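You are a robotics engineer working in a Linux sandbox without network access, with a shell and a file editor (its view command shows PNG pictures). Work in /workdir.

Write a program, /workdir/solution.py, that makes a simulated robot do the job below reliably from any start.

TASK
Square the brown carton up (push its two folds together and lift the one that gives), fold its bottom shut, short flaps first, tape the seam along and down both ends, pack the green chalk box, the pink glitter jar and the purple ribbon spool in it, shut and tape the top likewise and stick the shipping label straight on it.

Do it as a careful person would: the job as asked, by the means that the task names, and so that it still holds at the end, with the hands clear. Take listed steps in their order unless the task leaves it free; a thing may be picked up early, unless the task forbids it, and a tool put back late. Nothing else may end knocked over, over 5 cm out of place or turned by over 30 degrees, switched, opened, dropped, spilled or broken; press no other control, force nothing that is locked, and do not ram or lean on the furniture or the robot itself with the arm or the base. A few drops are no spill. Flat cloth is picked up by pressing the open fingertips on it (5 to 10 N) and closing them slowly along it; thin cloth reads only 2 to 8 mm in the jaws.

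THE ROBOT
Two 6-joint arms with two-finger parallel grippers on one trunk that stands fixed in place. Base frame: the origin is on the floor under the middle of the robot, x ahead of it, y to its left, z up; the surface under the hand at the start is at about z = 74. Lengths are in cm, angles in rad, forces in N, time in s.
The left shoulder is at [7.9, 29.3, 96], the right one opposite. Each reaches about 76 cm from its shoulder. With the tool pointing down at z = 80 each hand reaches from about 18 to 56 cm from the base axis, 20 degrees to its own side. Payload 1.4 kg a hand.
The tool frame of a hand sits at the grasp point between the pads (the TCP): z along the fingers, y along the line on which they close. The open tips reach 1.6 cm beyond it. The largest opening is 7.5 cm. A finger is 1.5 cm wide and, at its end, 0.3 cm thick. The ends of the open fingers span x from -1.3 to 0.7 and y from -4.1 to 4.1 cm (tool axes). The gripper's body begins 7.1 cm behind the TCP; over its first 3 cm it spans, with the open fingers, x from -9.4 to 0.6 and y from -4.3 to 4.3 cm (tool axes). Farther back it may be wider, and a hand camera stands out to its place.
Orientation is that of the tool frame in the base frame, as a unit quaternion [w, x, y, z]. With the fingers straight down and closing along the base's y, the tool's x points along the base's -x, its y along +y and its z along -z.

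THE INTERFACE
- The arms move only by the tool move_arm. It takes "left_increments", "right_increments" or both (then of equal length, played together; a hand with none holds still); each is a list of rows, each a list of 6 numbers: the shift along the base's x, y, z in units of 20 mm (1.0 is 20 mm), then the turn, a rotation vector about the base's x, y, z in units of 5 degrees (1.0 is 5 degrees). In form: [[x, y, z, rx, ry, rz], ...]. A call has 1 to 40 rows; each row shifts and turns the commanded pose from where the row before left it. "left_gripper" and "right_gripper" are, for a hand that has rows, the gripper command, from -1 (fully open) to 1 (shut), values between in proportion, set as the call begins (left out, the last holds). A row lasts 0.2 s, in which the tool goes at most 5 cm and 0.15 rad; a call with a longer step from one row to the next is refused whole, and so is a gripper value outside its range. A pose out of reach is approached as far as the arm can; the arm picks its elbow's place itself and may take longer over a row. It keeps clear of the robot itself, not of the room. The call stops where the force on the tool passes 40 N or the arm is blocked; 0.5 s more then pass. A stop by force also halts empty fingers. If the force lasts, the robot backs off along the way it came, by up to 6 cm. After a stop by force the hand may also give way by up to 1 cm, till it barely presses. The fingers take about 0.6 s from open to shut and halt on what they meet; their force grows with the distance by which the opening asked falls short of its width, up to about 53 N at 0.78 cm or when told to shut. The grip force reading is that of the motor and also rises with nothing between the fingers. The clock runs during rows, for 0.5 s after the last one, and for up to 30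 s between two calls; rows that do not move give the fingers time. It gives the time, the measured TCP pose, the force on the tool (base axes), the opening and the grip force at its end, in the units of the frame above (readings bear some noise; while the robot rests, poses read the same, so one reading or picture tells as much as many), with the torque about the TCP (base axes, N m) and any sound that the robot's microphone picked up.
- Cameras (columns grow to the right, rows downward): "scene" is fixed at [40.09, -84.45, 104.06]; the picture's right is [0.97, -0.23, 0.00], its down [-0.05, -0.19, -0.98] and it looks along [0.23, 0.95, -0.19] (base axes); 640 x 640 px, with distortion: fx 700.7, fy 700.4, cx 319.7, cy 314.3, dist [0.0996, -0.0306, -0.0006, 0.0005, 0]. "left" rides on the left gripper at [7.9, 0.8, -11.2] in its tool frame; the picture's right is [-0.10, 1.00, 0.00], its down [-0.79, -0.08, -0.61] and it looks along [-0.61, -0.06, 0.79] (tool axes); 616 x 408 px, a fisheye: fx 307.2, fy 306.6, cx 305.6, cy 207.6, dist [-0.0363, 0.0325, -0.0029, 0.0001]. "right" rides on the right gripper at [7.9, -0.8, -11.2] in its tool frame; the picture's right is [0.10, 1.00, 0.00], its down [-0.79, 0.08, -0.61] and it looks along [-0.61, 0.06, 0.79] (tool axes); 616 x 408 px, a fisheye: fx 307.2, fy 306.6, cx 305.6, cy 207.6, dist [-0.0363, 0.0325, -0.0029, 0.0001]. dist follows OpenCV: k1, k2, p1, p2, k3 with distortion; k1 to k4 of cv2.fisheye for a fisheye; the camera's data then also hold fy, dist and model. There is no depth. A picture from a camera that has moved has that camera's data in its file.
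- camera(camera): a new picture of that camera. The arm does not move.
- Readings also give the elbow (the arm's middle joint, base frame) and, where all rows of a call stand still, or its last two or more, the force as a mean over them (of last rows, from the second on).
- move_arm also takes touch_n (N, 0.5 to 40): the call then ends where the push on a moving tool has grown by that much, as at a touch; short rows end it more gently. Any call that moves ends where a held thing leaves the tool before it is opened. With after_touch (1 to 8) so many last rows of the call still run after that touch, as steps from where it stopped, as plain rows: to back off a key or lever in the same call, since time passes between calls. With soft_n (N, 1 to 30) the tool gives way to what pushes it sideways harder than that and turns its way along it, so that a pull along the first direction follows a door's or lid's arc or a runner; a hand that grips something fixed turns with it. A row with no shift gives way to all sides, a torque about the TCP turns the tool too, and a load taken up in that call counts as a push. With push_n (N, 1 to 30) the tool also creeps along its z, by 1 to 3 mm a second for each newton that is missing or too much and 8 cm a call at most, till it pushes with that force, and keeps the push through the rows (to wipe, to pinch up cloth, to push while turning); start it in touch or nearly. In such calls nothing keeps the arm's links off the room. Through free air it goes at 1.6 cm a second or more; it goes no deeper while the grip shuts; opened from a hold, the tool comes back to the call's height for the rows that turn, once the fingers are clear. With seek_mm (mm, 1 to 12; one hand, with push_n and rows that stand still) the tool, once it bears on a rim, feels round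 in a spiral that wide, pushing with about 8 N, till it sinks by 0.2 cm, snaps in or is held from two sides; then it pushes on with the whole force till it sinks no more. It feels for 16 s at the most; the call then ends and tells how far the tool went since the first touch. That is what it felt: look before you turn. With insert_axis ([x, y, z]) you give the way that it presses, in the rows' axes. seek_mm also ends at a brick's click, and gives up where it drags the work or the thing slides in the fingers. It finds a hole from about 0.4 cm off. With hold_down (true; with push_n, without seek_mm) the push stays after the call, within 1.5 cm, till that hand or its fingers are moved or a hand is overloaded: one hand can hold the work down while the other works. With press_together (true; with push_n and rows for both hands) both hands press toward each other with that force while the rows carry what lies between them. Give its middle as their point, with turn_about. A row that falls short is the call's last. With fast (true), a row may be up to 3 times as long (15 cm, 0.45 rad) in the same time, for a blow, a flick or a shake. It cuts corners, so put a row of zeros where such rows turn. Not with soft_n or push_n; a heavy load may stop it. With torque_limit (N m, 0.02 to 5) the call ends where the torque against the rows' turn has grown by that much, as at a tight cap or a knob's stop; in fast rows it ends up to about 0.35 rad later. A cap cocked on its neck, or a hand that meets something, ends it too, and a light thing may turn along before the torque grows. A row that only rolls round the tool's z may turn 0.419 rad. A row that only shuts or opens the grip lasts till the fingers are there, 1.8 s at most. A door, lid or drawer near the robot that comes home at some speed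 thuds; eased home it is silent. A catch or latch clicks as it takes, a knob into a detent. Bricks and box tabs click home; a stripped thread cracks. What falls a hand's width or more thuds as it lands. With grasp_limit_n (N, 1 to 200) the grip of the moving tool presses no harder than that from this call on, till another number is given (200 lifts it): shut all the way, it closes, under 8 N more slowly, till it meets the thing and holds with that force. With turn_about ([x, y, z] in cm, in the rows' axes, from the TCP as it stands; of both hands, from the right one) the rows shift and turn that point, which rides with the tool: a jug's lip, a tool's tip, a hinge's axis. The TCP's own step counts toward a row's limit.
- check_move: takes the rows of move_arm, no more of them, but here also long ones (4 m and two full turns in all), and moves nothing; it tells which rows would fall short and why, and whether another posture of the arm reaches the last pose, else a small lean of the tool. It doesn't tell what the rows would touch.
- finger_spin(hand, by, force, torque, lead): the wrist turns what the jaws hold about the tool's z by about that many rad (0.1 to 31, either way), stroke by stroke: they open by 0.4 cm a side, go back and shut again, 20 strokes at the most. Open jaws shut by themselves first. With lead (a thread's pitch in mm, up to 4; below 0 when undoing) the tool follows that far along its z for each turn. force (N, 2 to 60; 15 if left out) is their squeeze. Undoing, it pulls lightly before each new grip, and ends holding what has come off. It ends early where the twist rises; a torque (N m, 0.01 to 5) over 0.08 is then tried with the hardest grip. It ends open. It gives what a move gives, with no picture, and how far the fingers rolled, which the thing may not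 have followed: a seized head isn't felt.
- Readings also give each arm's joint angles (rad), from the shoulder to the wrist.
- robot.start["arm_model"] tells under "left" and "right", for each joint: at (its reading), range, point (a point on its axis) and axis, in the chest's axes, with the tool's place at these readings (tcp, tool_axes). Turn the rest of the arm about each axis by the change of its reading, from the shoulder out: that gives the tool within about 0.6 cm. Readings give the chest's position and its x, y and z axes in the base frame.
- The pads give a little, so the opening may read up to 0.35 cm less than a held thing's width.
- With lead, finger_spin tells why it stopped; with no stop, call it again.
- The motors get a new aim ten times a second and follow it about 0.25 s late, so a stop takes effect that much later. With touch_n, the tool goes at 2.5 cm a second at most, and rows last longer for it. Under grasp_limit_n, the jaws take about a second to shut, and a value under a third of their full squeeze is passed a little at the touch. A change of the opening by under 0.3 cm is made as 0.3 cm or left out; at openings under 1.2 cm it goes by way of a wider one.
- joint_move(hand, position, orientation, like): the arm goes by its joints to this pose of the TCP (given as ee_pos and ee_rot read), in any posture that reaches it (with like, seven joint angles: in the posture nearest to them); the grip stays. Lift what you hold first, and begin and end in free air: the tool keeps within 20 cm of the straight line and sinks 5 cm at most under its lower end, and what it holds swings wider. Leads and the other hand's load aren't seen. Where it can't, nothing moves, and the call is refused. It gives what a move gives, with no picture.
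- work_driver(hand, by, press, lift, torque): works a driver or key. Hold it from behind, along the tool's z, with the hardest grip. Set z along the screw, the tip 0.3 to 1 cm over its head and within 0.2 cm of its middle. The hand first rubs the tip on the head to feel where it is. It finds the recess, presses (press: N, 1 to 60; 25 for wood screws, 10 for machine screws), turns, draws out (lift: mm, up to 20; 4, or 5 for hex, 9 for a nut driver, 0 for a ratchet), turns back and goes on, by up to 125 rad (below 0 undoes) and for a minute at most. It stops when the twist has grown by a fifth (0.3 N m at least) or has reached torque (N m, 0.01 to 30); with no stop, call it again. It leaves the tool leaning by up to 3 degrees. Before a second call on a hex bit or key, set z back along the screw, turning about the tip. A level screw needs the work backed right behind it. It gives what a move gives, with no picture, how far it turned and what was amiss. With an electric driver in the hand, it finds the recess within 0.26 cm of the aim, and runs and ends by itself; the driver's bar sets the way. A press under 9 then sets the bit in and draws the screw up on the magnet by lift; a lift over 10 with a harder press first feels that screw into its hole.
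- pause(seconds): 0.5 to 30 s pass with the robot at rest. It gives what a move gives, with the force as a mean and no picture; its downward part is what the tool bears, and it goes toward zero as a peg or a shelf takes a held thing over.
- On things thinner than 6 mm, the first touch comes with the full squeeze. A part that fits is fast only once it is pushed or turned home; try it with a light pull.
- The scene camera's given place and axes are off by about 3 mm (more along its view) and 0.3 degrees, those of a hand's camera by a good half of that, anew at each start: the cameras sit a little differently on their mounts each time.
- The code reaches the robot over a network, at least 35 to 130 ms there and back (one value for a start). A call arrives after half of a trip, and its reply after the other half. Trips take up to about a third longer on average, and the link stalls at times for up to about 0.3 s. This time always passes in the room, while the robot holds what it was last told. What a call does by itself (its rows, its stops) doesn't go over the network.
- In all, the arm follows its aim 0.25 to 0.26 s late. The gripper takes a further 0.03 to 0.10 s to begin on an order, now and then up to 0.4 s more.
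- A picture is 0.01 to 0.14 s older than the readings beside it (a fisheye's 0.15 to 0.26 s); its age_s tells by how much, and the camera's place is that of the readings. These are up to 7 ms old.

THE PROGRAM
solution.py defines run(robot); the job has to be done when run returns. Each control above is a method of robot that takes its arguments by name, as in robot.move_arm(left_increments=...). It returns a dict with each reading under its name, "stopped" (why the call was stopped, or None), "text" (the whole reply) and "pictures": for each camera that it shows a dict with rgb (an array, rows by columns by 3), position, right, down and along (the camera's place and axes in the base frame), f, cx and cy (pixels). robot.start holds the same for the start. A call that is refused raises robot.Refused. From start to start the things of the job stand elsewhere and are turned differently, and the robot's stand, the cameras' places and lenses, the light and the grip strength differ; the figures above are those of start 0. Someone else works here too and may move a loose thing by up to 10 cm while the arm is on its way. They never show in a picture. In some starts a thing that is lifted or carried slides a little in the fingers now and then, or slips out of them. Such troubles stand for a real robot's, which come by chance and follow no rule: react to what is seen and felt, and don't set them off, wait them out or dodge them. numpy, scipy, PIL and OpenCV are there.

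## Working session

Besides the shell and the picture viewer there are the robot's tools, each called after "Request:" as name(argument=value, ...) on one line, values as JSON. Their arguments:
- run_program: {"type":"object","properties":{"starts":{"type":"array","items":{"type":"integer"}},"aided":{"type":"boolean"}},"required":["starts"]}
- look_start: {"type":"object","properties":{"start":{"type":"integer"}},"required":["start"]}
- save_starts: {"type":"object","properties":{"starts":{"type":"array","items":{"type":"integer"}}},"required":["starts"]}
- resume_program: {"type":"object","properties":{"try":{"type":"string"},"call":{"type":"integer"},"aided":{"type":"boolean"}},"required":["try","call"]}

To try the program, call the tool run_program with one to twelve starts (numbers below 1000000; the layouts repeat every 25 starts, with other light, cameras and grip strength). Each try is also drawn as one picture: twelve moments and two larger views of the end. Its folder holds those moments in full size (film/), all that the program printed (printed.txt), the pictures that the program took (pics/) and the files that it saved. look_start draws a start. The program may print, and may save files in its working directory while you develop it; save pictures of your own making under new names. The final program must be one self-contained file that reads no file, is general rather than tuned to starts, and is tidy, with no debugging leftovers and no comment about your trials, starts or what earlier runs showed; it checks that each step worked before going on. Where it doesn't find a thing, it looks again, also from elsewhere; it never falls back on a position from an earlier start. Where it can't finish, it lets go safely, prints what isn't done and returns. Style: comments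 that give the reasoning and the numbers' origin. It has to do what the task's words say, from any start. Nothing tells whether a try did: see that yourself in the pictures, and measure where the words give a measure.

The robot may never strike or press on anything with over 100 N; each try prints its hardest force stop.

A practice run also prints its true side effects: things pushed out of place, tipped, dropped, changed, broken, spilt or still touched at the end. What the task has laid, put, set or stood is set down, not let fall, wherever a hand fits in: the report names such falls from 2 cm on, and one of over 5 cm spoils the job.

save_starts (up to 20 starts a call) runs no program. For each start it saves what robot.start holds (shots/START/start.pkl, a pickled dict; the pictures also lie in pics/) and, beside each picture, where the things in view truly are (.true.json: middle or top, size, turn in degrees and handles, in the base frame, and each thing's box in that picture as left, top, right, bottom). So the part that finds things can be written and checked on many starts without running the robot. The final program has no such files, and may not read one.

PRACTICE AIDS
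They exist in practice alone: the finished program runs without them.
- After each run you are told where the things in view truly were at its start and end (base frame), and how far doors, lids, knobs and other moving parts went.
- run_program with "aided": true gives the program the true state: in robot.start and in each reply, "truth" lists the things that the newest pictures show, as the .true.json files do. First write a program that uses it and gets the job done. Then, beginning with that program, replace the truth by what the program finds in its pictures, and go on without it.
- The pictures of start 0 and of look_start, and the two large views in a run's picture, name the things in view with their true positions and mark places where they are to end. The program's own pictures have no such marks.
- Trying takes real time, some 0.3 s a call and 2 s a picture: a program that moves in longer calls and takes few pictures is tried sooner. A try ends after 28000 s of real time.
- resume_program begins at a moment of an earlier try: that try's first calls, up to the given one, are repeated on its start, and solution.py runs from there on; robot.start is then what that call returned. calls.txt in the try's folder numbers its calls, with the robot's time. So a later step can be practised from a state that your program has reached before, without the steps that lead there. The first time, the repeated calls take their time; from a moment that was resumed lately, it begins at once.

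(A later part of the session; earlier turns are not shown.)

```bash
cd /workdir; cat src/40_box.py src/50_flaps.py; cat exp.py
```

```text
# ---------------------------------------------------------------- the squared carton
# Frame: origin in the middle of its body, x along the seams and toward the left arm.

HALF = vec(10.35, 7.33, 5.28)  # half of the shut carton's outer size
FLAP = 7.0
OPEN_HALF = 5.1 + FLAP  # from the middle to the edge of a long flap that stands open


def quarter_turn(rig, start, end, ys, zs, place, squeeze=10.0):
    """Lifts the carton between the hands by its end walls, turns it a quarter turn about its x,
    top away from the robot, and sets it down. start, end: level frames over its middle; ys, zs:
    its extent in them at first; place: (y, z) at which it is held. The open left fingers turn
    it; the right fingertip is a pivot."""
    corners = np.array([(0, y, z) for y in ys for z in zs])
    way = []
    for t in np.linspace(0, 1, 29):
        pose = start.toward(end, t) @ Pose(R=rot(X, 90 * np.clip(1.3 * t - 0.17, 0, 1)))
        way.append(pose + (TABLE + 2.0 * min(1, 6 * t, 6 * (1 - t)) - pose(corners)[:, 2].min()) * Z)
    lean = vec(0, -cosd(41), -sind(41))
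    turner = tip_at(vec(HALF[0], *place), axes(-X * cosd(27) + lean * sind(27), x=lean), vec(-1.3, 0, 1.6))
    pivot = axes(X * cosd(74) + vec(0, -cosd(46), -sind(46)) * sind(74), x=X)

    def at(side, pose, out=-0.3):
        if side == "left":
            return pose @ (turner + out * X)
        return tip_at(pose(vec(-HALF[0] - out, *place)), rot(Z, heading(pose.R[:, 0])) @ pivot, vec(0.7, 0, 1.6))

    def inward(pose):
        return {side: -g * squeeze * pose.R[:, 0] for side, g in SIDES.items()}

    note({side:np.array([rig.margin(side,at(side,p)) for p in way[::7]]) for side in SIDES})
    travel(rig, "left", at("left", way[0], 3), gap=5.5)
    travel(rig, "right", at("right", way[0], 3), gap=0)
    rig.play({side: rig.line(side, at(side, way[0]), speed=0.5) for side in SIDES}); st(rig,'touch')
    rig.play({side: [at(side, way[0])] * 3 for side in SIDES}, pushes=inward(way[0])); st(rig,'squeeze'); showbox(rig)
    true_box0=true_box(rig).R
    for a,b in zip(range(1,28,4),range(5,30,4)):
        rig.play({side: [at(side, pose) for pose in way[a:b]] for side in SIDES}, pushes=inward(way[b-1])); B=true_box(rig); W=way[b-1]; note(b,'off',f1((B.p-W.p)@W.R),'rot',f0(np.degrees(log(B.R@true_box0.T@W.R.T@way[0].R))@W.R),[(f1(rig.lag(s)@start.R),f0(rig.reply[s+'_wrist_force']@start.R)) for s in SIDES],'tips',[f1((B.inv()@rig.where('left'))(vec(-1.3,y,1.6))) for y in (-2.9,2.9)],f1((B.inv()@rig.where('right'))(vec(.7,0,1.6))))
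        if np.linalg.norm(B.p-way[b-1].p)>3: break
    rig.play({side: [rig.aim(side)] * 3 for side in SIDES}, pushes=dict.fromkeys(SIDES, np.zeros(3)))
    rig.play({side: rig.line(side, rig.aim(side) + 3 * SIDES[side] * end.R[:, 0], speed=0.7) for side in SIDES})
    return way[-1]


def pinch(pitch, splay, flip):
    """Tool pose, in the lying carton's frame, that pinches the upper bottom flap halfway along,
    the fingers pitch degrees off the flap's plane and splay degrees off the crease."""
    lean = vec(0, -cosd(pitch), -sind(pitch))
    return Pose(vec(0, 5.1, 7.15) - 3.5 * lean, axes(X * cosd(splay) + lean * sind(splay), y=flip * np.cross(lean, X)))


def stand_up(rig, lying, place):
    stood = place @ Pose(R=rot(X, 90)) + OPEN_HALF * Z
    foot = place(vec(0, HALF[1], 0))

    def tilted(angle):
        return stood.turned(rot(place.R[:, 0], angle - 90), foot)

    options = []
    for side, splay, flip in (("left", 130, 1), ("left", 135, 1), ("right", 55, -1), ("right", 85, -1), ("right", 105, -1), ("right", 115, -1)):
        def fits(pose):
            return rig.margin(side, pose) > 0.06 and to_block(arm_balls(side, inverse(side, pose)[0], hand_balls(6))[:-8], *FIXED["stand"]) > 1.5

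        low = next((p for p in range(20, 50, 3) if fits(lying @ pinch(p, splay, flip) + (7 * lying.R[:, 1] - 1.8 * Z))), 90)
        high = next((p for p in range(90, 50, -2) if fits(tilted(p) @ pinch(0, splay, flip) + 4 * Z) and fits(stood @ pinch(p - 90, splay, flip) + 4 * Z)), 0)
        options.append((2 * high - low, low, high, side, splay, flip))
    _, low, high, r, *grasp = max(options)
    note(options)
    other = "left" if r == "right" else "right"
    first = lying @ pinch(low, *grasp)
    near = 7 * lying.R[:, 1]
    level = (0.6 - 3.5 * sind(low)) * Z
    rig.room["carton"] = (lying, vec(HALF[0], OPEN_HALF, HALF[1]))
    travel(rig, other, PARK[other])
    travel(rig, r, first + (near + level), gap=6.0)
    rig.go(r, first + level, speed=1.2); st(rig,'in',r); showbox(rig)
    rig.go(r, first + 1.0 * Z, speed=0.6, gap=0, rest=1); st(rig,'shut',r); showbox(rig)
    corners = np.array([(0, y, z) for y in (-OPEN_HALF, OPEN_HALF) for z in (-HALF[1], HALF[1])])
    way, end = [], tilted(high)
    for t in np.linspace(0, 1, 21)[1:]:
        pose = lying.toward(end, t)
        pose += (TABLE + 4.0 * min(1, 2 * t) - pose(corners)[:, 2].min()) * Z
        way.append(pose @ pinch(low * max(0, 1 - 1.5 * t) ** 1.5, *grasp))
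    rig.play({r: way}); st(rig,'most',r); showbox(rig,'','scene')
    rig.go(r, end @ pinch(0, *grasp), speed=0.7); st(rig,'foot',r); showbox(rig)
    rig.go(r, stood @ pinch(high - 90, *grasp), speed=0.7); st(rig,'end',r); showbox(rig)
    rig.grip(r, 4); showbox(rig)
    rig.shift(r, 6 * Z - 4 * rig.aim(r).R[:, 2], speed=1)
    rig.room["carton"] = (place + OPEN_HALF * Z, vec(HALF[0], HALF[1], OPEN_HALF))


# ---------------------------------------------------------------- flaps
# The lid frame has its origin in the middle of the upper rim, level with the long flaps'
# creases; x runs along the seam toward the left arm, y toward the robot.

NO_PUSH = np.zeros(3)


def aslant(bearing, lean):
    """Tool axes with the fingers down, the hand leaning by lean degrees toward bearing, and the
    fingers' straight edge below."""
    out = rot(Z, bearing) @ X
    return axes(-out * sind(lean) - Z * cosd(lean), x=out)


def fold_pair(rig, lid, inward, tools, stages, force, gaps):
    """Both hands fold two facing flaps at once, so that their pushes on the light carton cancel.
    tools(side, angle): the point of the crease to work over, the tool's axes and its point that
    touches. stages: the left and right flap's angle after each call."""
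    def point(side, angle):
        along, normal = inward[side] * sind(angle) + Z * cosd(angle), inward[side] * cosd(angle) - Z * sind(angle)
        crease, R, tip = tools(side, angle)
        return lid @ tip_at(crease + 5.4 * along - 0.2 * normal, R, tip), lid.R @ normal

    start = {side: point(side, 0)[0] for side in SIDES}
    away = {side: -lid.R @ inward[side] * 1.2 for side in SIDES}
    for side in SIDES:
        travel(rig, side, start[side] + (away[side] + 4 * Z), gap=gaps[side])
    rig.play({side: rig.line(side, start[side] + away[side], start[side], speed=0.8) for side in SIDES}); st(rig,'at'); showbox(rig)
    now, forces = dict.fromkeys(SIDES, 0), dict.fromkeys(SIDES, force)
    for stage in stages:
        goal = dict(zip(SIDES, stage))
        for _ in range(3):
            rows = max(3, int(max(goal[side] - now[side] for side in SIDES) / 5))
            rig.play({side: [point(side, a)[0] for a in np.linspace(now[side], goal[side], rows + 1)[1:]] for side in SIDES},
                     pushes={side: forces[side] * point(side, goal[side])[1] for side in SIDES}); st(rig,str(stage)); showbox(rig)
            now, behind = goal, {side: -rig.lag(side) @ point(side, goal[side])[1] for side in SIDES}
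            for side in SIDES:
                forces[side] = np.clip(forces[side] + np.clip(1.2 * behind[side], -1.5, 2), 1, 10)
            note('    behind',behind,forces)
            if max(behind.values()) < 1.2:
                break
    return point


def fold_short(rig, lid):
    def tools(side, angle):
        crease = vec(10.17 * SIDES[side], 0, -0.4)
        if side == "left":
            return crease, aslant(0, np.interp(angle, (0, 45, 105, 150), (85, 50, 45, 25))), TIP
        return crease, aslant(95, np.interp(angle, (0, 90, 150), (25, 25, 22))), vec(0.2, -1.75, 1.6)

    point = fold_pair(rig, lid, {side: -g * X for side, g in SIDES.items()}, tools,
                      [(a, a) for a in (9, 25, 45, 70, 105, 150)], 3.0, {"left": 3.0, "right": 3.5})
    rig.robot.pause(seconds=6)
    rig.play({side: [point(side, a)[0] for a in np.linspace(142, 85, 8)] for side in SIDES}, pushes=dict.fromkeys(SIDES, NO_PUSH))
    rig.play({side: rig.line(side, rig.aim(side) + (-5 * rig.aim(side).R[:, 2] + 3 * Z)) for side in SIDES}); showbox(rig)


def crease_long(rig, lid, g):
    """Pinches a long flap (g = 1: the near one) by its corner and rolls it in. A pinch turns it
    by torque alone, where a push from the side would slide the light carton away."""
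    def at(angle, back=0.0):
        along = -g * Y * sind(angle) + Z * cosd(angle)
        z = -X * cosd(17) - along * sind(17)
        return lid @ Pose(vec(8.7, 7.15 * g, 0) + 5.4 * along - back * z, axes(z, x=-along))

    travel(rig, "left", at(0, 5), gap=5.0)
    rig.go("left", at(0), speed=1.0); st(rig,'in','left'); showbox(rig)
    rig.grip("left", 0); st(rig,'shut','left'); showbox(rig)
    rig.play({"left": [at(0)] * 2}, pushes={"left": -5 * Z})
    rig.play({"left": [at(a) for a in np.linspace(0, 40, 11)]}); st(rig,'40','left'); showbox(rig)
    rig.play({"left": [at(a) for a in np.linspace(44, 76, 10)]}, rest=12); st(rig,'80','left'); showbox(rig)
    rig.play({"left": [at(a) for a in np.linspace(72, 46, 7)]}, pushes={"left": NO_PUSH})
    rig.grip("left", 3.0); showbox(rig)
    rig.go("left", at(46, 5), speed=1.2); showbox(rig)


def hold_shut(rig, lid, x=4.0):
    """Presses both creased long flaps down with the left hand's fingers, one on each."""
    def at(z):
        return lid @ tip_at(vec(x, 0, z), aslant(0, 40), vec(0.5, 0, 1.6))

    travel(rig, "left", at(8), gap=7.5)
    rig.go("left", at(3.5), speed=0.7); st(rig,'on','left'); showbox(rig)
    rig.go("left", at(2), speed=0.4, gap=5.5, push=-4 * Z); st(rig,'half','left'); showbox(rig)
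    rig.go("left", at(0.2), speed=0.4, gap=4.5, push=-12 * Z); st(rig,'down','left'); showbox(rig)
def experiment(robot):
    rig,S=restore(robot); W=flat(48,-14,132)
    for k in range(5):
        b=showbox(rig,'','scene'); A=flat(*b.p[:2],heading(b.R[:,0]),b.p[2])
        if b.R[2,2]<-0.9:
            rig.room['carton']=(A+-3.4*Z,vec(HALF[0],HALF[1],8.7))
            quarter_turn(rig,A,W@Pose((0,-2,0)),(-HALF[1],HALF[1]),(-OPEN_HALF,HALF[2]),(0,-0.5))
        elif b.R[2,2]<0.9:
            rig.room['carton']=(A@Pose((0,3.4,0)),vec(HALF[0],8.7,HALF[1]))
            checkpoint('lying',rig,**S)
            quarter_turn(rig,A,W,(-HALF[2],OPEN_HALF),(-HALF[1],HALF[1]),(1.5,0))
        else: break
    checkpoint('upright',rig,**S)
```

```bash
cd /workdir; cat src/15_room.py src/20_view.py src/30_calib.py
```

```text
# ---------------------------------------------------------------- keeping clear
# Arms are clouds of balls (x, y, z, radius), measured on pictures of one hand taken by the
# other; everything else is a block: a pose and half sizes.

PALM_BALLS = np.array([(x, y, -7.4, 1.9) for x in (-0.8, -4.3, -7.8) for y in (-2.9, 0, 2.9)]
                      + [(-4.4, 0, z, 3.1) for z in (-10.5, -13.5, -16.5)]
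                      + [(-7.5, 0, -10, 2.0), (1, 0, -12.5, 1), (3.5, 0, -12.5, 1), (6, 0, -12.5, 1), (8.7, 0, -12.2, 2.0)])
FINGER_BALLS = np.array([(0.2, 0.1, 1.1, 0.5), (-0.8, 0.1, 1.1, 0.5), (-0.1, 0.3, -0.3, 0.85), (-1.5, 0.3, -0.3, 0.85),
                         (-0.4, 0.7, -2.2, 1.2), (-2.6, 0.7, -2.2, 1.2), (-0.6, 1.2, -5, 1.5), (-3, 1.2, -4.7, 1.5),
                         (-5.6, 1.2, -5.3, 1.5), (-8.1, 1.2, -6, 1.5)])
# The slab that carries both arms, with the margin that the robot keeps from it, and the table.
FIXED = {"stand": (Pose((2, 0, 86.5)), vec(12.7, 42, 3.5)), "table": (Pose((60, 0, TABLE - 20)), vec(40, 99, 20))}


def hand_balls(gap):
    finger = FINGER_BALLS + (0, gap / 2, 0, 0)
    return np.vstack([finger, finger * (1, -1, 1, 1), PALM_BALLS])


def placed(pose, balls):
    return np.column_stack([pose(balls[:, :3]), balls[:, 3]])


def arm_balls(side, q, hand):
    """The hand's balls (tool frame) and those of the wrist, forearm and upper arm, placed."""
    pose, points, _ = chain(side, q)
    links = [np.linspace(points[k], points[k - 1], n) for k, n in ((4, 3), (3, 7), (2, 6))]
    links = np.vstack([links[0], links[1][1:], links[2][1:-1]])
    return np.vstack([placed(pose, hand), np.column_stack([links, np.full(len(links), 4.0)])])


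def to_block(balls, pose, half):
    beyond = np.abs((balls[:, :3] - pose.p) @ pose.R) - half
    return (np.linalg.norm(np.maximum(beyond, 0), axis=1) + np.minimum(beyond.max(1), 0) - balls[:, 3]).min()


def to_balls(a, b):
    return (cdist(a[:, :3], b[:, :3]) - a[:, 3:] - b[:, 3]).min()


def clearances(rig, side, gap=None, ignore=()):
    """A function of the joint angles: the distances from that arm to the other and to each block."""
    def balls(side, gap):
        return np.vstack([hand_balls(max(rig.gap(side), gap or 0)), rig.arms[side].held])

    other = OTHER[side]
    hand, there = balls(side, gap), arm_balls(other, inverse(other, rig.aim(other))[0], balls(other, 0))
    blocks = [block for name, block in {**FIXED, **rig.room}.items() if name not in ignore]

    def distances(q):
        here = arm_balls(side, q, hand)
        # The wrist stays well ahead of the turret's axis and of the robot: else the posture flips.
        wrist = here[len(hand):len(hand) + 3, :2] - (6, 30 * SIDES[side])
        ahead = min((wrist @ (np.cos(q[0]), -SIDES[side] * np.sin(q[0]))).min() - 9, wrist[0, 0])
        return np.array([ahead, to_balls(here, there) - 1] + [to_block(here[:-4], *block) for block in blocks])

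    return distances


def route(distances, first, last, raised):
    """Joint angles to pass on a free way: straight, else over the top by way of the raised
    postures (one list for each end), else where two random trees meet."""
    # 2 cm covers the lag of the soft arms; an end that is nearer to something sets its own bound.
    least = np.minimum(2.0, np.minimum(distances(first), distances(last)) - 0.2)

    def free(a, b):
        parts = np.linspace(0, 1, int(np.abs(b - a).max() / 0.05) + 2)[1:]
        return all((distances(a + (b - a) * t) >= least).all() for t in np.r_[parts[::-4], parts])

    trees = [[[end]] + [[end, q] for q in ups if free(end, q)] for end, ups in zip((first, last), raised)]
    ways = sorted((a + b[::-1] for a in trees[0] for b in trees[1]), key=lambda way: np.abs(np.diff(way, axis=0)).sum())
    for way in ways:
        if all(free(a, b) for a, b in zip(way, way[1:])):
            return way[1:]
    random = np.random.default_rng(0)
    for k in range(2000):
        mine, others = trees[k % 2], trees[1 - k % 2]
        branch = mine[random.integers(len(mine))]
        q = branch[-1] + random.normal(0, (0.15, 0.2, 0.2, 0.25, 0.25, 0.25)) + 0.15 * (others[0][0] - branch[-1])
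        q = np.clip(q, LOW + 0.12, HIGH - 0.12)
        if q[2] < FORE_BEND + 0.3 or not free(branch[-1], q):
            continue
        mine.append(branch + [q])
        near = min(others, key=lambda b: np.abs(b[-1] - q).max())
        if free(q, near[-1]):
            way = (mine[-1] + near[::-1])[::1 if k % 2 == 0 else -1]
            kept, i = [], 0
            while i < len(way) - 1:
                i = next(j for j in range(len(way) - 1, i, -1) if j == i + 1 or free(way[i], way[j]))
                kept.append(way[i])
            return kept
    raise Trouble("found no free way for an arm")


def travel(rig, side, pose, gap=None, rest=0, speed=3.2):
    """Takes one hand to pose through free air."""
    def raised(pose):
        q = inverse(side, pose)[0]
        ups = [inverse(side, pose + rise * Z) for rise in (4, 8, 14, 20)]
        return [up for up, margin in ups if margin > 0.1] + [q - (0, tilt, 0, 0, 0, 0) for tilt in (0.25, 0.5)]

    here, path = rig.aim(side), []
    for q in route(clearances(rig, side, gap), inverse(side, here)[0], inverse(side, pose)[0], (raised(here), raised(pose))):
        path += rig.swing(side, forward(side, q), speed=speed, start=path[-1] if path else here)
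    return rig.play({side: path}, {side: gap}, rest=rest)


# ---------------------------------------------------------------- pictures

class View:
    """A picture and its camera: projection both ways."""

    def __init__(self, picture, arm=None, reading=None):
        self.rgb = np.asarray(picture["rgb"])[..., :3]
        self.focal = vec(picture["f"], picture.get("fy", picture["f"]))
        self.centre = vec(picture["cx"], picture["cy"])
        self.dist = np.array(picture.get("dist", np.zeros(5)), float)
        self.fisheye = picture.get("model") == "fisheye"
        self.pose = Pose(picture["position"], np.column_stack([picture[k] for k in ("right", "down", "along")]))
        self.arm = arm
        if arm is not None:
            self.mount = reading.inv() @ self.pose
            self.q, self.flex = arm.read, arm.flex(arm.read, arm.push)
            self.pose = self.placed(arm.error)

    def placed(self, error):
        return self.arm.true_pose(self.q, self.flex, error) @ self.mount

    def project(self, points, pose=None):
        pose = pose or self.pose
        local, k = (np.atleast_2d(points) - pose.p) @ pose.R, self.dist
        if self.fisheye:
            r = np.hypot(local[:, 0], local[:, 1]) + 1e-9
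            t = np.minimum(np.arctan2(r, local[:, 2]), 1.6)
            xy = local[:, :2] * (t * np.polyval([k[3], k[2], k[1], k[0], 1], t * t) / r)[:, None]
        else:
            xy = np.clip(local[:, :2] / np.maximum(local[:, 2:], 1e-3), -1.2, 1.2)
            a, b = xy.T
            r2 = a * a + b * b
            xy = xy * np.polyval([k[4], k[1], k[0], 1], r2)[:, None] + np.column_stack(
                [2 * k[2] * a * b + k[3] * (r2 + 2 * a * a), k[2] * (r2 + 2 * b * b) + 2 * k[3] * a * b])
        return xy * self.focal + self.centre

    def rays(self, pixels):
        xy, k = (np.atleast_2d(pixels) - self.centre) / self.focal, self.dist
        if self.fisheye:
            t = r = np.hypot(xy[:, 0], xy[:, 1]) + 1e-9
            for _ in range(8):
                t = r / np.polyval([k[3], k[2], k[1], k[0], 1], t * t)
            local = np.column_stack([xy * (np.sin(t) / r)[:, None], np.cos(t)])
        else:
            xy = cv2.undistortPoints(xy[:, None], np.eye(3), k)[:, 0]
            local = np.column_stack([xy, np.ones(len(xy))])
        return local / np.linalg.norm(local, axis=1)[:, None] @ self.pose.R.T

    def on_level(self, pixels, z):
        rays = self.rays(pixels)
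        return self.pose.p + rays * ((z - self.pose.p[2]) / rays[:, 2])[:, None]

    def edges(self, channel, points, outward, along, reach, least):
        """For points on a model's edges: the pixel within reach px where channel drops most
        on the way out, the edge's normal in the picture, and whether the drop is over least."""
        pixels = self.project(points)
        tangent = self.project(points + 0.1 * along) - pixels
        normal = tangent[:, ::-1] * (1, -1) / (np.linalg.norm(tangent, axis=1)[:, None] + 1e-9)
        normal *= np.sign(((self.project(points + 0.1 * outward) - pixels) * normal).sum(1))[:, None]
        t = np.arange(-reach - 2, reach + 2.01, 0.5)
        track = pixels[:, None] + normal[:, None] * t[None, :, None]
        values = map_coordinates(channel, [track[..., 1], track[..., 0]], order=1, cval=np.nan)
        drop = np.nan_to_num(values[:, :-4] - values[:, 4:])
        i, rows = np.clip(drop.argmax(1), 1, drop.shape[1] - 2), np.arange(len(points))
        a, b, c = drop[rows, i - 1], drop[rows, i], drop[rows, i + 1]
        offset = t[i + 2] + 0.5 * np.clip((a - c) / (2 * (a - 2 * b + c) - 1e-9), -1, 1)
        return pixels + normal * offset[:, None], normal, b > least

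    def brown(self):
        """Red less blue: high on card, about nil on the grey table and on the card's dark edges."""
        rgb = self.rgb.astype(np.float32)
        return gaussian_filter(rgb[..., 0] - rgb[..., 2], 0.7)


def sample_edges(segments, spacing=0.7):
    """(start, end, outward) segments as points with their outward and along directions."""
    points, outward, along = [], [], []
    for a, b, out in segments:
        a, b = np.asarray(a, float), np.asarray(b, float)
        for t in np.linspace(0, 1, int(np.linalg.norm(b - a) / spacing) + 2):
            points.append(a + t * (b - a))
            outward.append(out)
            along.append(unit(b - a))
    return np.array(points), np.array(outward, float), np.array(along)


# ---------------------------------------------------------------- the flat carton
# Frame: origin on the table under its middle, x from the raised fold (where the long wall
# lies on top) to the low fold, y along the folds. Sizes are fitted to its outline in pictures.

def flat_outline(slots):
    """Edges of the flat carton's upper face, which slopes from 1.25 cm to 0.76 at the low fold."""
    segments = [((-17, -4.5, 1.25), (-17, 4.5, 1.25), -X), ((17, -4.2, 0.76), (17, 4.2, 0.76), X)]
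    for g in (1, -1):
        segments += [((-16.2, 12.12 * g, 1.25), (2.2, 12.12 * g, 1.25), g * Y),
                     ((3.8, 11.8 * g, 1.23), (16.1, 11.8 * g, 0.79), g * Y),
                     ((-16.67, 5.6 * g, 1.25), (-16.67, 11.6 * g, 1.25), -X),
                     ((16.62, 5.4 * g, 0.77), (16.62, 11.3 * g, 0.77), X)]
        if slots:
            segments += [((2.65, 5.8 * g, 1.25), (2.65, 11.2 * g, 1.25), X),
                         ((3.28, 5.8 * g, 1.24), (3.28, 11.2 * g, 1.24), -X)]
    return sample_edges(segments)


def match_flat(view, carton):
    """Finds the flat carton's outline in one picture, letting the camera move freely about the
    tool. Returns model points, their pixels and the edges' normals, or None."""
    channel, first = view.brown(), view.pose
    pivot, move = first(vec(0, 0, 13)), np.zeros(6)

    def moved(m):
        return first.turned(exp(m[3:]), pivot) + m[:3]

    for reach in (35, 20, 10, 4, 2.5, 2):
        points, outward, along = flat_outline(reach < 5)
        view.pose = moved(move)
        pixels, normals, ok = view.edges(channel, carton(points), outward @ carton.R.T, along @ carton.R.T, reach, 12)
        view.pose = first
        if ok.sum() < 40:
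            return None
        points, pixels, normals = points[ok], pixels[ok], normals[ok]

        def misses(m):
            off = ((view.project(carton(points), moved(m)) - pixels) * normals).sum(1)
            return np.r_[off, m[:3] * 0.3, m[3:] * 3]

        move = least_squares(misses, move, loss="cauchy", f_scale=max(0.5, reach / 5), max_nfev=12).x
    close = np.abs(misses(move)[:-6]) < 1.0
    return (points[close], pixels[close], normals[close]) if close.sum() > 90 else None


def calibrate(rig, carton, matches):
    """Fits both arms' errors and the carton's place to all pictures of it at once."""
    # How far each unknown is expected to be off: joint zeros, hand mount, the arm's foot;
    # then the fixed camera (3 mm and 0.3 degrees by its data sheet).
    arm_spread = np.r_[np.radians([1, 1.5, 1.5, 3, 2, 2]), [0.3] * 3, np.radians([0.5] * 3), [0.25] * 3]
    spread = np.r_[arm_spread, arm_spread, [0.3] * 3, np.radians([0.3] * 3)]

    def misses(u):
        e, place, out = u[:36] * spread, flat(*u[36:]), [u[:36] * 2.5]
        for view, (points, pixels, normals) in matches:
            if view.arm is None:
                pose = view.pose @ Pose(e[30:33], exp(e[33:]))
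            else:
                pose = view.placed(e[:15] if view.arm.side == "left" else e[15:30])
            out.append(((view.project(place(points), pose) - pixels) * normals).sum(1) * 0.5)
        return np.concatenate(out)

    u = np.r_[rig.arms["left"].error, rig.arms["right"].error, np.zeros(6)] / spread
    u = least_squares(misses, np.r_[u, carton.p[:2], heading(carton.R[:, 0])], max_nfev=10).x
    for side, error in zip(SIDES, (u[:30] * spread[:30]).reshape(2, 15)):
        arm = rig.arms[side]
        q = arm.joints(arm.aim)[0]
        arm.error = error
        arm.aim = arm.true_pose(q, arm.flex(q, arm.push))
    return flat(*u[36:]), np.median(np.abs(misses(u)[36:])) * 2


PARK = {side: Pose((27, 52 * g, 99), rot(Y, -20) @ DOWN) for side, g in SIDES.items()}
GAZE = unit((-0.42, 0, 0.9))  # a line of sight (tool axes) that passes clear over the fingers


def survey_poses(rig, side, target, count):
    """Poses that look at target with the joints as differently set as can be."""
    random, found = np.random.default_rng(1), []
    for _ in range(6000):
        ray = unit(vec(random.uniform(-0.5, 0.9), random.uniform(-0.9, 0.9), -1))
        eye = target - ray * random.uniform(27, 42)
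        R = axes(ray, x=rot(Z, random.uniform(-110, 110)) @ -X) @ axes(GAZE, x=X).T
        pose = tip_at(eye, R, CAMERA)
        hand = pose([(0, 0, 2), (-10, 0, -6), CAMERA])
        if hand[:, 0].min() < 23 or hand[:, 0].max() > 58 or hand[:, 2].min() < 86:
            continue
        q, margin = inverse(side, pose)
        if margin > 0.15:
            found.append((q, pose))
        if len(found) == 150:
            break
    chosen = found[:1]
    while 0 < len(chosen) < min(count, len(found)):
        chosen.append(max(found, key=lambda a: min(np.linalg.norm((a[0] - b[0]) * (2, 1, 1, 1, 1, 0.6)) for b in chosen)))
    order, q = [], rig.arms[side].read
    while chosen:
        q, pose = chosen.pop(int(np.argmin([np.abs(a[0] - q).max() for a in chosen])))
        order.append(pose)
    return order


def survey(rig, carton):
    matches = []
    scene = rig.look("scene")
    rig.play({side: rig.swing(side, PARK[side]) for side in SIDES})
    scene = rig.look("scene")
    match = match_flat(scene, carton)
    if match:
        matches.append((scene, match))
    for side in ("right", "left"):
        for pose in survey_poses(rig, side, carton.p, 8):
            path = rig.swing(side, pose)
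            if min(p(TIP)[2] for p in path) < 84:
                continue
            rig.play({side: path}, rest=2)
            view = rig.look(side)
            match = match_flat(view, carton)
            if match:
                matches.append((view, match))
        rig.play({side: rig.swing(side, PARK[side])})
    carton, miss = calibrate(rig, carton, matches)
    note("calibrated", len(matches), miss, carton.p, heading(carton.R[:, 0]), [np.r_[np.degrees(a.error[:6]), a.error[6:9], a.error[12:]] for a in rig.arms.values()])
    return carton
```

```bash
cd /workdir; cat src/60_tape.py src/dev.py build.py; cat tools/dev.py tools/last.sh; cat runs/051_start8/log.txt | cut -c1-260 | head -40
```

```text
# ---------------------------------------------------------------- the tape gun
# Frame: origin in the middle of its pressure roller, x from the handle to the head, y toward
# the blade and the roll, z up while it lies on its side plate.

ROLLER = 1.2  # radius
GUN_LEVEL = TABLE + 2.9  # height of its middle plane while it lies
GUN_WEIGHT, GUN_MIDDLE = 3.5, vec(-12, 5, 0)
GUN_BALLS = np.array([(0, 0, z, 1.4) for z in (-1.6, 0, 1.6)] + [(-3, 1.5, z, 1.8) for z in (-1.2, 1.2)]
                     + [(-10.5 + 2.8 * cosd(t), 6.2 + 2.8 * sind(t), 0, 2.9) for t in range(0, 360, 45)]
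                     + [(x, 3.35, 0, 1.9) for x in np.arange(-28.5, -14, 2.5)])


def gun_block(gun):
    return gun @ Pose((-14.2, 5.1, 0)), vec(15.7, 6.6, 2.9)


def on_handle(x, tilt, camera_to_head):
    """Tool pose, in the gun's frame, of a grip from above on its handle."""
    return Pose((x, 3.35, -0.4), axes(vec(sind(tilt), 0, -cosd(tilt)), y=-Y if camera_to_head else Y))


CARRY_GRIP, WORK_GRIP = on_handle(-23, 10, False), on_handle(-19, 10, True)


def burden(rig, grip):
    """Tells the right arm that it bears the gun in this grip, or (None) nothing."""
    arm = rig.arms["right"]
    arm.weight, arm.held, arm.push_at = 0.0, np.zeros((0, 4)), TIP
    if grip:
        arm.weight, arm.weight_at = GUN_WEIGHT, grip.inv()(GUN_MIDDLE)
        arm.held, arm.push_at = placed(grip.inv(), GUN_BALLS), grip.inv().p


def take_gun(rig, gun, grip):
    rig.room["gun"] = gun_block(gun)
    travel(rig, "right", gun @ grip + 7 * Z, gap=6.0)
    rig.go("right", gun @ grip, speed=1.0)
    rig.grip("right", 0); st(rig,'gun','right')
    burden(rig, grip)
    del rig.room["gun"]
    rig.shift("right", 5 * Z, speed=1.0)


def lay_gun(rig, gun, grip):
    travel(rig, "right", gun @ grip + 4 * Z, speed=2.2)
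    rig.go("right", gun @ grip, speed=0.7)
    burden(rig, None)
    rig.grip("right", 6.0)
    rig.shift("right", 7 * Z)
    rig.room["gun"] = gun_block(gun)


def upright_gun(x, z, lean):
    """The gun in the lid frame: roller at (x, z), the handle leaning lean degrees the way it goes."""
    along, toward_blade = vec(-sind(lean), 0, -cosd(lean)), vec(-cosd(lean), 0, sind(lean))
    return Pose((x, 0, z), np.column_stack([along, toward_blade, np.cross(along, toward_blade)]))


def tape_seam(rig, top, grip):
    """Rolls one strip up the right end, along the seam and down the left end. top: the lid
    frame on the flaps' upper face. The left hand holds the flaps down when it begins."""
    wall = HALF[0] + ROLLER

    def roll(x, z, lean, ahead, down, speed=0.5, rest=0):
        rig.go("right", top @ upright_gun(x, z, lean) @ grip, speed=speed, spin=0.05, push=top.R @ vec(ahead, 0, -down), rest=rest)
        at = (top.inv() @ rig.where("right") @ grip.inv()).p
        b=top.inv()@true_box(rig); note(f'#{rig.robot.n}',(round(x,1),round(z,1),lean,ahead,down),'at',f1(at),'F',f0(rig.reply['right_wrist_force']@top.R),'box',f1(b.p),'tilt',f0(b.R[:2,2]*57))
        return at

    roll(-wall, -5.5, -10, 0, 0)
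    roll(-wall, -5.5, -10, 3.5, 0, rest=2)
    roll(-wall, -0.2, -10, 3.5, 0)
    for z in np.arange(0.2, 2.5, 0.4):
        x = roll(-wall, z, -10, 3.5, 0)[0]
        if x > -HALF[0]:
            break
    rig.arms["right"].aim, rig.arms["right"].push = top @ upright_gun(x, ROLLER, -10) @ grip, -4.5 * Z
    roll(-4, ROLLER, -10, 0.3, 5)
    rig.play({"left": [rig.aim("left")] * 2}, pushes={"left": NO_PUSH})
    brace = top @ tip_at(vec(2, -5.6, 0), aslant(-50, 60), vec(0.5, 0, 1.6))
    rig.go("left", rig.aim("left") + (3 * Z + 2 * top.R[:, 0]), speed=1); showbox(rig)
    rig.go("left", brace + 3 * Z, brace + 1.5 * Z, gap=0)
    rig.go("left", brace, speed=0.5)
    rig.play({"left": [brace] * 3}, pushes={"left": -12 * Z}); st(rig,'brace','left'); showbox(rig)
    roll(2, ROLLER, 20, 0.3, 5)
    roll(9.5, ROLLER, 55, 0.3, 5)
    checkpoint('far',rig,L=top)
    for x in np.arange(10.2, 14, 0.6):
        if roll(x, ROLLER, 55, 0.3, 5)[2] < 0.5:
            break
    rig.arms["right"].aim, rig.arms["right"].push = top @ upright_gun(wall, -0.4, 55) @ grip, NO_PUSH
    roll(wall, -1.0, 55, -3.5, 0, speed=0.2)
    roll(wall, -6, 55, -3.5, 0.3)
    checkpoint('down',rig,L=top)
    for lean in (48,41,34,27):
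        roll(wall, -6, lean, -3.5, 0)
    roll(wall, -6, 27, 0, 0)
    roll(wall + 3, -6, 27, 0, 0)
    roll(wall + 4, 3, 27, 0, 0, speed=1)


# ======================= development hooks (not in the final program)
import pickle, base64, time
np.set_printoptions(precision=2, suppress=True, linewidth=200)
_log = open('log.txt', 'w')
def note(*a): print(*[round(float(x), 2) if isinstance(x, (float, np.floating)) else x for x in a], file=_log, flush=True)
f1 = lambda v: ' '.join('%.1f' % x for x in v)
f0 = lambda v: '(' + ' '.join('%d' % round(x) for x in v) + ')'
class Counted:
    def __init__(s, robot, n=0): s.r = robot; s.n = n; s.start = robot.start; s.Refused = robot.Refused; s.truth = {}; s.see(robot.start)
    def see(s, r):
        if r.get('truth'): s.truth = {t['name'].replace('brown carton ', ''): t for t in r['truth']}
    def __getattr__(s, k):
        f = getattr(s.r, k)
        def g(**kw):
            r = f(**kw); s.n += 1; s.see(r); return r
        return g
VERBOSE = [0]; STRICT = [1]
_send = Rig.send
def _send2(self, told, gaps=None, **o):
    why = _send(self, told, gaps, **o)
    if why:
        note('  STOP', self.robot.n, why[:140])
        if STRICT[0]: raise Trouble(why)
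    snd = [str(v) for k, v in self.reply.items() if 'sound' in k or 'hear' in k]
    if snd: note('  SOUND', self.robot.n, snd)
    if VERBOSE[0]: st(self, '', *told)
    return why
Rig.send = _send2
_play = Rig.play
def _play2(self, paths, *a, **o):
    for s, P in paths.items():
        q, m = min((self.arms[s].joints(p) for p in P), key=lambda x: x[1])
        if m < 0.01: note('  !! margin', self.robot.n, s, m, q)
    return _play(self, paths, *a, **o)
Rig.play = _play2
def st(rig, tag='', *sides):
    for s in sides or SIDES:
        w = rig.where(s)
        note(f'#{rig.robot.n} {tag} {s[0]} tip', f1(w(TIP)), 'lag', f1(rig.lag(s)), f0(np.degrees(log(w.R @ rig.aim(s).R.T))), 'F', f0(rig.reply[s + '_wrist_force']), 'g', rig.gap(s))
def angles(rig, cam=None, tag=''):
    if cam: rig.look(cam)
    T = rig.robot.truth; t = T.get('brown carton')
    note(f'  #{rig.robot.n} {tag}', ' '.join(sorted(k[0] + {'w': 'W', 'b': 'B', 't': 'T'}[k.split()[1][0]] + '=%.3g' % v['now'] for k, v in T.items() if 'now' in v and len(k.split()) > 1 and k.split()[1][0] in 'wbt')), t and (t['centre'], t['yaw'], t['tilt']))
def checkpoint(name, rig, **state):
    robot, reply = rig.robot, rig.reply; rig.robot = None; rig.reply = {k: v for k, v in reply.items() if k != 'pictures'}
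    pickle.dump((robot.n, _plain((rig, state))), open(f'ckpt_{name}.pkl', 'wb')); rig.robot, rig.reply = robot, reply
    note('CKPT', name, robot.n, reply['clock'])
def _plain(o):
    if type(o).__module__ not in ('builtins', 'numpy') and hasattr(o, '__dict__'): return ('__obj__', type(o).__name__, _plain(o.__dict__))
    if isinstance(o, dict): return {k: _plain(v) for k, v in o.items()}
    if isinstance(o, (list, tuple)): return type(o)(_plain(v) for v in o)
    return o
def _rich(o):
    if isinstance(o, tuple) and len(o) == 3 and isinstance(o[0], str) and o[0] == '__obj__':
        x = object.__new__(globals()[o[1]]); x.__dict__.update(_rich(o[2])); return x
    if isinstance(o, dict): return {k: _rich(v) for k, v in o.items()}
    if isinstance(o, (list, tuple)): return type(o)(_rich(v) for v in o)
    return o
def restore(robot):
    n, o = pickle.loads(base64.b64decode(CKPT)); rig, state = _rich(o)
    rig.robot = Counted(robot, n)
    if not hasattr(rig,'room'):
        rig.room={'gun':(flat(52.8,-55.5,10,76.9),vec(16,7,2.9)),'feeder':(flat(62.1,12,0,77.7),vec(7,6,3.8)),'leaflet':(flat(85,-15,0,85),vec(10,22,15)),
                  'chalk':(flat(44,24,86,75.2),vec(4.4,2.6,1.2)),'jar':(flat(37,15,0,75.8),vec(2.3,2.3,1.8)),'spool':(flat(65.7,1,0,75.4),vec(2.6,2.6,1.4))}
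        for a in rig.arms.values(): a.held=np.zeros((0,4))
    return rig, state
def true_flat(rig):
    t = rig.robot.truth['back wall']; u = unit(vec(*t['centre'][:2], 0) - vec(*t['pivot'][:2], 0))
    return flat(*(vec(*t['pivot']) + 17 * u)[:2], heading(u))
def shot(rig, name, tag=None):
    v = rig.look(name); cv2.imwrite(f'v_{tag or rig.robot.n}.png', v.rgb[..., ::-1])
    pickle.dump({k: _plain(x) for k, x in v.__dict__.items() if k != 'arm'}, open(f'v_{tag or rig.robot.n}.pkl', 'wb')); return v
def load_view(path):
    v = object.__new__(View); v.__dict__.update(_rich(pickle.load(open(path, 'rb')))); v.arm = None; return v
def vantage(rig, side, target, ray, distance, aim=None, rolls=range(-180, 180, 10)):
    best = (-9, None)
    for r in rolls:
        R = rot(ray, r) @ axes(ray, x=-X - Z * 0.9 + Y * 0.01) @ axes(GAZE if aim is None else aim, x=X).T
        p = tip_at(target - unit(ray) * distance, R, CAMERA)
        low = p([(0, 4, 2), (0, -4, 2), (-10, 5, -7), (-10, -5, -7), CAMERA + (2, 0, 0)])[:, 2].min()
        m = min(rig.margin(side, p), (low - 76) / 20)
        if m > best[0]: best = (m, p)
    if best[0] < 0: note('!! no vantage', side, target, ray, best[0])
    return best[1]
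PIV={'front bottom flap':(0,-7.15,-5.1),'back bottom flap':(0,7.15,-5.1),'front top flap':(0,-7.15,5.1),'back top flap':(0,7.15,5.1),
     'right bottom flap':(-10.17,0,-4.7),'left bottom flap':(10.17,0,-4.7),'right top flap':(-10.17,0,4.7),'left top flap':(10.17,0,4.7)}
OFFSET=vec(0.8,-0.45,0)
def true_box(rig, offset=None):
    T=rig.robot.truth; k=[n for n in PIV if n in T]; A=[PIV[n] for n in k]; B=[T[n]['pivot'] for n in k]
    for n,p in (('brown carton',(0,-7.15,0)),('back wall',(0,7.15,0)),('right wall',(-10.17,0,0)),('left wall',(10.17,0,0))):
        if n in T: A.append(p); B.append(T[n]['centre'])
    A,B=np.array(A,float),np.array(B,float)
    R=Rotation.align_vectors(B-B.mean(0),A-A.mean(0))[0].as_matrix()
    return Pose(B.mean(0)-R@A.mean(0)+(OFFSET if offset is None else offset),R)
def showbox(rig,tag='',cam=None):
    if cam: rig.look(cam)
    b=true_box(rig); T=rig.robot.truth
    note(f'  #{rig.robot.n} {tag} box',f1(b.p),'yaw %.0f'%heading(b.R[:,0]),'z',f1(b.R[:,2]*10),' '.join(sorted(k[0] + {'w': 'W', 'b': 'B', 't': 'T'}[k.split()[1][0]] + '=%d' % round(v['now']) for k, v in T.items() if 'now' in v and len(k.split()) > 1 and k.split()[1][0] in 'wbt' and k[:5] not in ('left ','back ') or (k[:5] in ('left ','back ') and 'flap' in k))))
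    return b

def run(robot):
    try: experiment(robot)
    except Trouble as e: note('TROUBLE', str(e)[:100])
#!/usr/bin/env python3
"""build.py [exp file] [run folder:checkpoint name]  -> solution.py (dev build)"""
import sys,glob,base64,pickle,os
os.chdir('/workdir')
exp=sys.argv[1] if len(sys.argv)>1 else 'exp.py'
s=''.join(open(f).read() for f in sorted(glob.glob('src/[0-9]*.py')))+open('src/dev.py').read()
ck='None'
if len(sys.argv)>2:
    run,name=sys.argv[2].split(':'); d=glob.glob(f'runs/{run}*')[0]; raw=open(f'{d}/ckpt_{name}.pkl','rb').read()
    ck=repr(base64.b64encode(raw).decode()); print('resume',os.path.basename(d),'call',pickle.loads(raw)[0])
s+=f'CKPT={ck}\n'+open(exp).read()
compile(s,'solution.py','exec'); open('solution.py','w').write(s)
import os,sys,glob,pickle,json
sys.path.insert(0,'/workdir/tools')
_c=os.getcwd(); os.chdir('/tmp')
for _f in sorted(glob.glob('/workdir/src/[0-9]*.py'))+['/workdir/src/dev.py']: exec(compile(open(_f).read(),_f,'exec'))
os.chdir(_c); _log=sys.stdout
import camlib as cl
from mont import mont
def ortho(v, frame, xr, yr, z=0, s=30, step=2):
    xs = np.arange(xr[0], xr[1], 1 / s); ys = np.arange(yr[1], yr[0], -1 / s); gx, gy = np.meshgrid(xs, ys)
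    px = v.project(frame(np.column_stack([gx.ravel(), gy.ravel(), np.full(gx.size, z)]))).astype(np.float32).reshape(*gx.shape, 2)
    im = cv2.remap(np.ascontiguousarray(v.rgb), px[..., 0], px[..., 1], cv2.INTER_CUBIC)
    if step:
        for x in range(int(np.ceil(xr[0] / step)) * step, int(xr[1]) + 1, step):
            c = int((x - xr[0]) * s); cv2.putText(im, str(x), (c + 2, 12), 0, 0.4, (255, 255, 0))
            for y in range(int(np.ceil(yr[0] / step)) * step, int(yr[1]) + 1, step):
                r = int((yr[1] - y) * s); cv2.circle(im, (c, r), 1, (0, 255, 0), -1); cv2.putText(im, str(y), (2, r), 0, 0.4, (255, 255, 0))
    return im
def save(im, name='a'): cv2.imwrite(f'/workdir/view/{name}.png', np.ascontiguousarray(im[..., ::-1]))
def gamma(im, g=0.6): return (255 * (im / 255.0) ** g).astype(np.uint8)
#!/bin/bash
# prints the log of the newest run(s)
for d in $(ls -d /workdir/runs/* | sort | tail -${1:-1}); do echo $d; cat $d/log.txt; done
  #183  box 48.5 -13.0 86.1 yaw 139 z 0.0 -0.0 -10.0 bB=90 bT=2 fB=90 lB=90 lT=6 rB=90 rW=87
{'left': array([0.76, 0.88, 0.87, 0.85, 0.69]), 'right': array([0.66, 0.6 , 0.64, 0.73, 0.74])}
#186 touch l tip 40.9 -5.1 84.6 lag -0.2 0.3 -0.3 (-1 -1 1) F (-2 3 0) g 5.54
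#186 touch r tip 56.9 -20.3 85.1 lag 0.2 -0.3 -0.4 (0 0 0) F (8 -2 -1) g 0.0
#187 squeeze l tip 40.8 -5.2 84.2 lag -0.3 0.3 -0.7 (0 0 0) F (-8 6 1) g 5.54
#187 squeeze r tip 56.9 -20.5 85.0 lag 0.1 -0.5 -0.4 (0 0 0) F (7 -7 0) g 0.0
  #187  box 48.3 -12.5 86.4 yaw 141 z 0.2 -0.1 -10.0 bB=90 bT=2 fB=90 fT=1 lB=90 lT=6 rB=90 rW=87
5 off 0.4 -0.2 0.1 rot (2 1 1) [('0.4 0.1 -0.8', '(5 2 -5)'), ('-0.3 -0.1 -0.2', '(-12 -1 -2)')] tips ['10.1 -1.7 3.4', '9.9 2.1 -1.0'] -10.7 -0.7 1.1
9 off 0.1 -0.7 -3.6 rot (14 11 -1) [('0.1 0.3 0.0', '(5 3 -3)'), ('-0.5 -0.1 -0.2', '(-15 -3 -1)')] tips ['10.2 -1.7 -1.7', '10.0 3.2 -4.7'] -10.6 -0.4 -3.0
  #192  box 48.4 -13.1 86.1 yaw 141 z -0.0 -0.0 -10.0 bB=90 bT=1 fB=90 fT=1 lB=90 lT=6 rB=90 rW=87
{'left': array([0.8 , 0.89, 0.87, 0.85, 0.69]), 'right': array([0.58, 0.55, 0.6 , 0.73, 0.74])}
#195 touch l tip 40.6 -5.4 84.6 lag -0.1 0.4 -0.3 (-1 -1 1) F (-2 4 2) g 5.54
#195 touch r tip 57.1 -20.2 85.0 lag 0.2 -0.4 -0.5 (0 0 0) F (8 -3 0) g 0.0
#196 squeeze l tip 40.4 -5.5 84.3 lag -0.2 0.3 -0.6 (0 0 0) F (-8 7 -2) g 5.54
#196 squeeze r tip 57.1 -20.3 85.1 lag 0.2 -0.5 -0.4 (0 0 0) F (18 -8 0) g 0.0
  #196  box 48.2 -12.7 86.4 yaw 143 z 0.2 -0.1 -10.0 bB=90 bT=1 fB=90 fT=1 lB=90 lT=6 rB=90 rW=87
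5 off 0.5 -0.0 -0.1 rot (2 0 0) [('0.5 0.0 -0.9', '(7 0 -3)'), ('-0.1 0.0 -0.3', '(-16 -5 -1)')] tips ['10.2 -1.6 3.3', '10.0 2.3 -1.0'] -10.6 -0.5 0.9
9 off 0.1 -0.7 -3.6 rot (14 10 -1) [('0.2 0.3 -0.0', '(11 1 -1)'), ('-0.5 0.1 -0.5', '(-17 -4 0)')] tips ['10.2 -1.7 -1.7', '10.0 3.3 -4.6'] -10.7 -0.6 -2.7
  #201  box 48.2 -13.2 86.1 yaw 142 z -0.0 -0.0 -10.0 bB=90 bT=1 fB=90 fT=1 lB=90 lT=6 rB=90 rW=87
{'left': array([0.77, 0.91, 0.87, 0.84, 0.69]), 'right': array([0.53, 0.51, 0.58, 0.73, 0.74])}
#204 touch l tip 40.0 -5.6 84.6 lag -0.3 0.5 -0.3 (0 -1 1) F (-3 3 1) g 5.54
#204 touch r tip 57.1 -20.4 84.7 lag 0.2 -0.7 -0.8 (0 0 0) F (8 -4 -2) g 0.0
#205 squeeze l tip 40.0 -5.8 84.2 lag -0.3 0.3 -0.7 (0 0 0) F (-10 9 1) g 5.54
#205 squeeze r tip 56.9 -20.3 85.1 lag -0.0 -0.6 -0.3 (0 1 0) F (4 -6 0) g 0.0
  #205  box 48.0 -12.8 86.4 yaw 144 z 0.2 -0.2 -10.0 bB=90 bT=1 fB=90 fT=1 lB=90 lT=6 rB=90 rW=87
5 off 0.6 -0.2 -0.1 rot (2 1 0) [('0.6 -0.1 -1.0', '(6 2 -4)'), ('-0.0 0.2 -0.4', '(-13 -2 -1)')] tips ['10.2 -1.7 3.3', '10.0 2.1 -1.1'] -10.6 -0.6 1.1
9 off 0.1 -1.0 -3.5 rot (14 10 0) [('0.1 0.2 -0.1', '(7 1 -2)'), ('-0.5 0.1 -0.5', '(-16 -3 0)')] tips ['10.2 -2.0 -1.6', '10.0 3.0 -4.5'] -10.7 -0.8 -2.7
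  #210  box 48.4 -13.1 86.1 yaw 144 z -0.0 -0.0 -10.0 bB=90 bT=1 fB=90 fT=1 lB=90 lT=6 rB=90 rW=87
{'left': array([0.75, 0.92, 0.88, 0.84, 0.69]), 'right': array([0.48, 0.47, 0.55, 0.73, 0.74])}
#213 touch l tip 39.9 -5.6 84.6 lag -0.4 0.6 -0.3 (0 -1 1) F (-5 5 4) g 5.53
#213 touch r tip 57.7 -20.3 84.0 lag 0.5 -0.9 -1.4 (-1 -1 -1) F (-3 0 -2) g 0.0
#214 squeeze l tip 40.0 -6.0 84.4 lag -0.3 0.2 -0.5 (0 0 0) F (-11 9 1) g 5.54
#214 squeeze r tip 57.3 -19.9 85.7 lag 0.2 -0.5 0.3 (0 0 0) F (5 -6 2) g 0.0
  #214  box 48.2 -12.7 86.7 yaw 145 z 0.2 -0.3 -10.0 bB=90 bT=1 fB=90 fT=1 lB=90 lT=6 rB=90 rW=87
5 off 0.5 -0.3 -0.1 rot (3 0 0) [('0.5 -0.0 -0.9', '(5 1 -6)'), ('-0.1 0.1 -0.4', '(-15 -3 -1)')] tips ['10.1 -1.8 3.3', '9.9 2.0 -1.1'] -10.7 -0.7 1.1
9 off 0.1 -1.0 -3.5 rot (14 10 0) [('0.1 0.2 0.2', '(6 2 -2)'), ('-0.6 -0.1 -0.5', '(-14 -2 0)')] tips ['10.2 -2.0 -1.9', '10.0 3.0 -4.8'] -10.6 -0.8 -2.7
  #219  box 48.5 -13.0 86.1 yaw 145 z -0.0 -0.0 -10.0 bB=90 bT=1 fB=90 fT=1 lB=90 lT=6 rB=90 rW=87
{'left': array([0.73, 0.93, 0.88, 0.84, 0.69]), 'right': array([0.19, 0.44, 0.54, 0.73, 0.74])}
#222 touch l tip 39.9 -5.6 84.7 lag -0.4 0.6 -0.2 (1 -1 1) F (-4 3 3) g 5.54
#222 touch r tip 57.9 -20.0 84.2 lag 0.5 -0.9 -1.3 (-1 -1 0) F (-4 0 -1) g 0.0
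```

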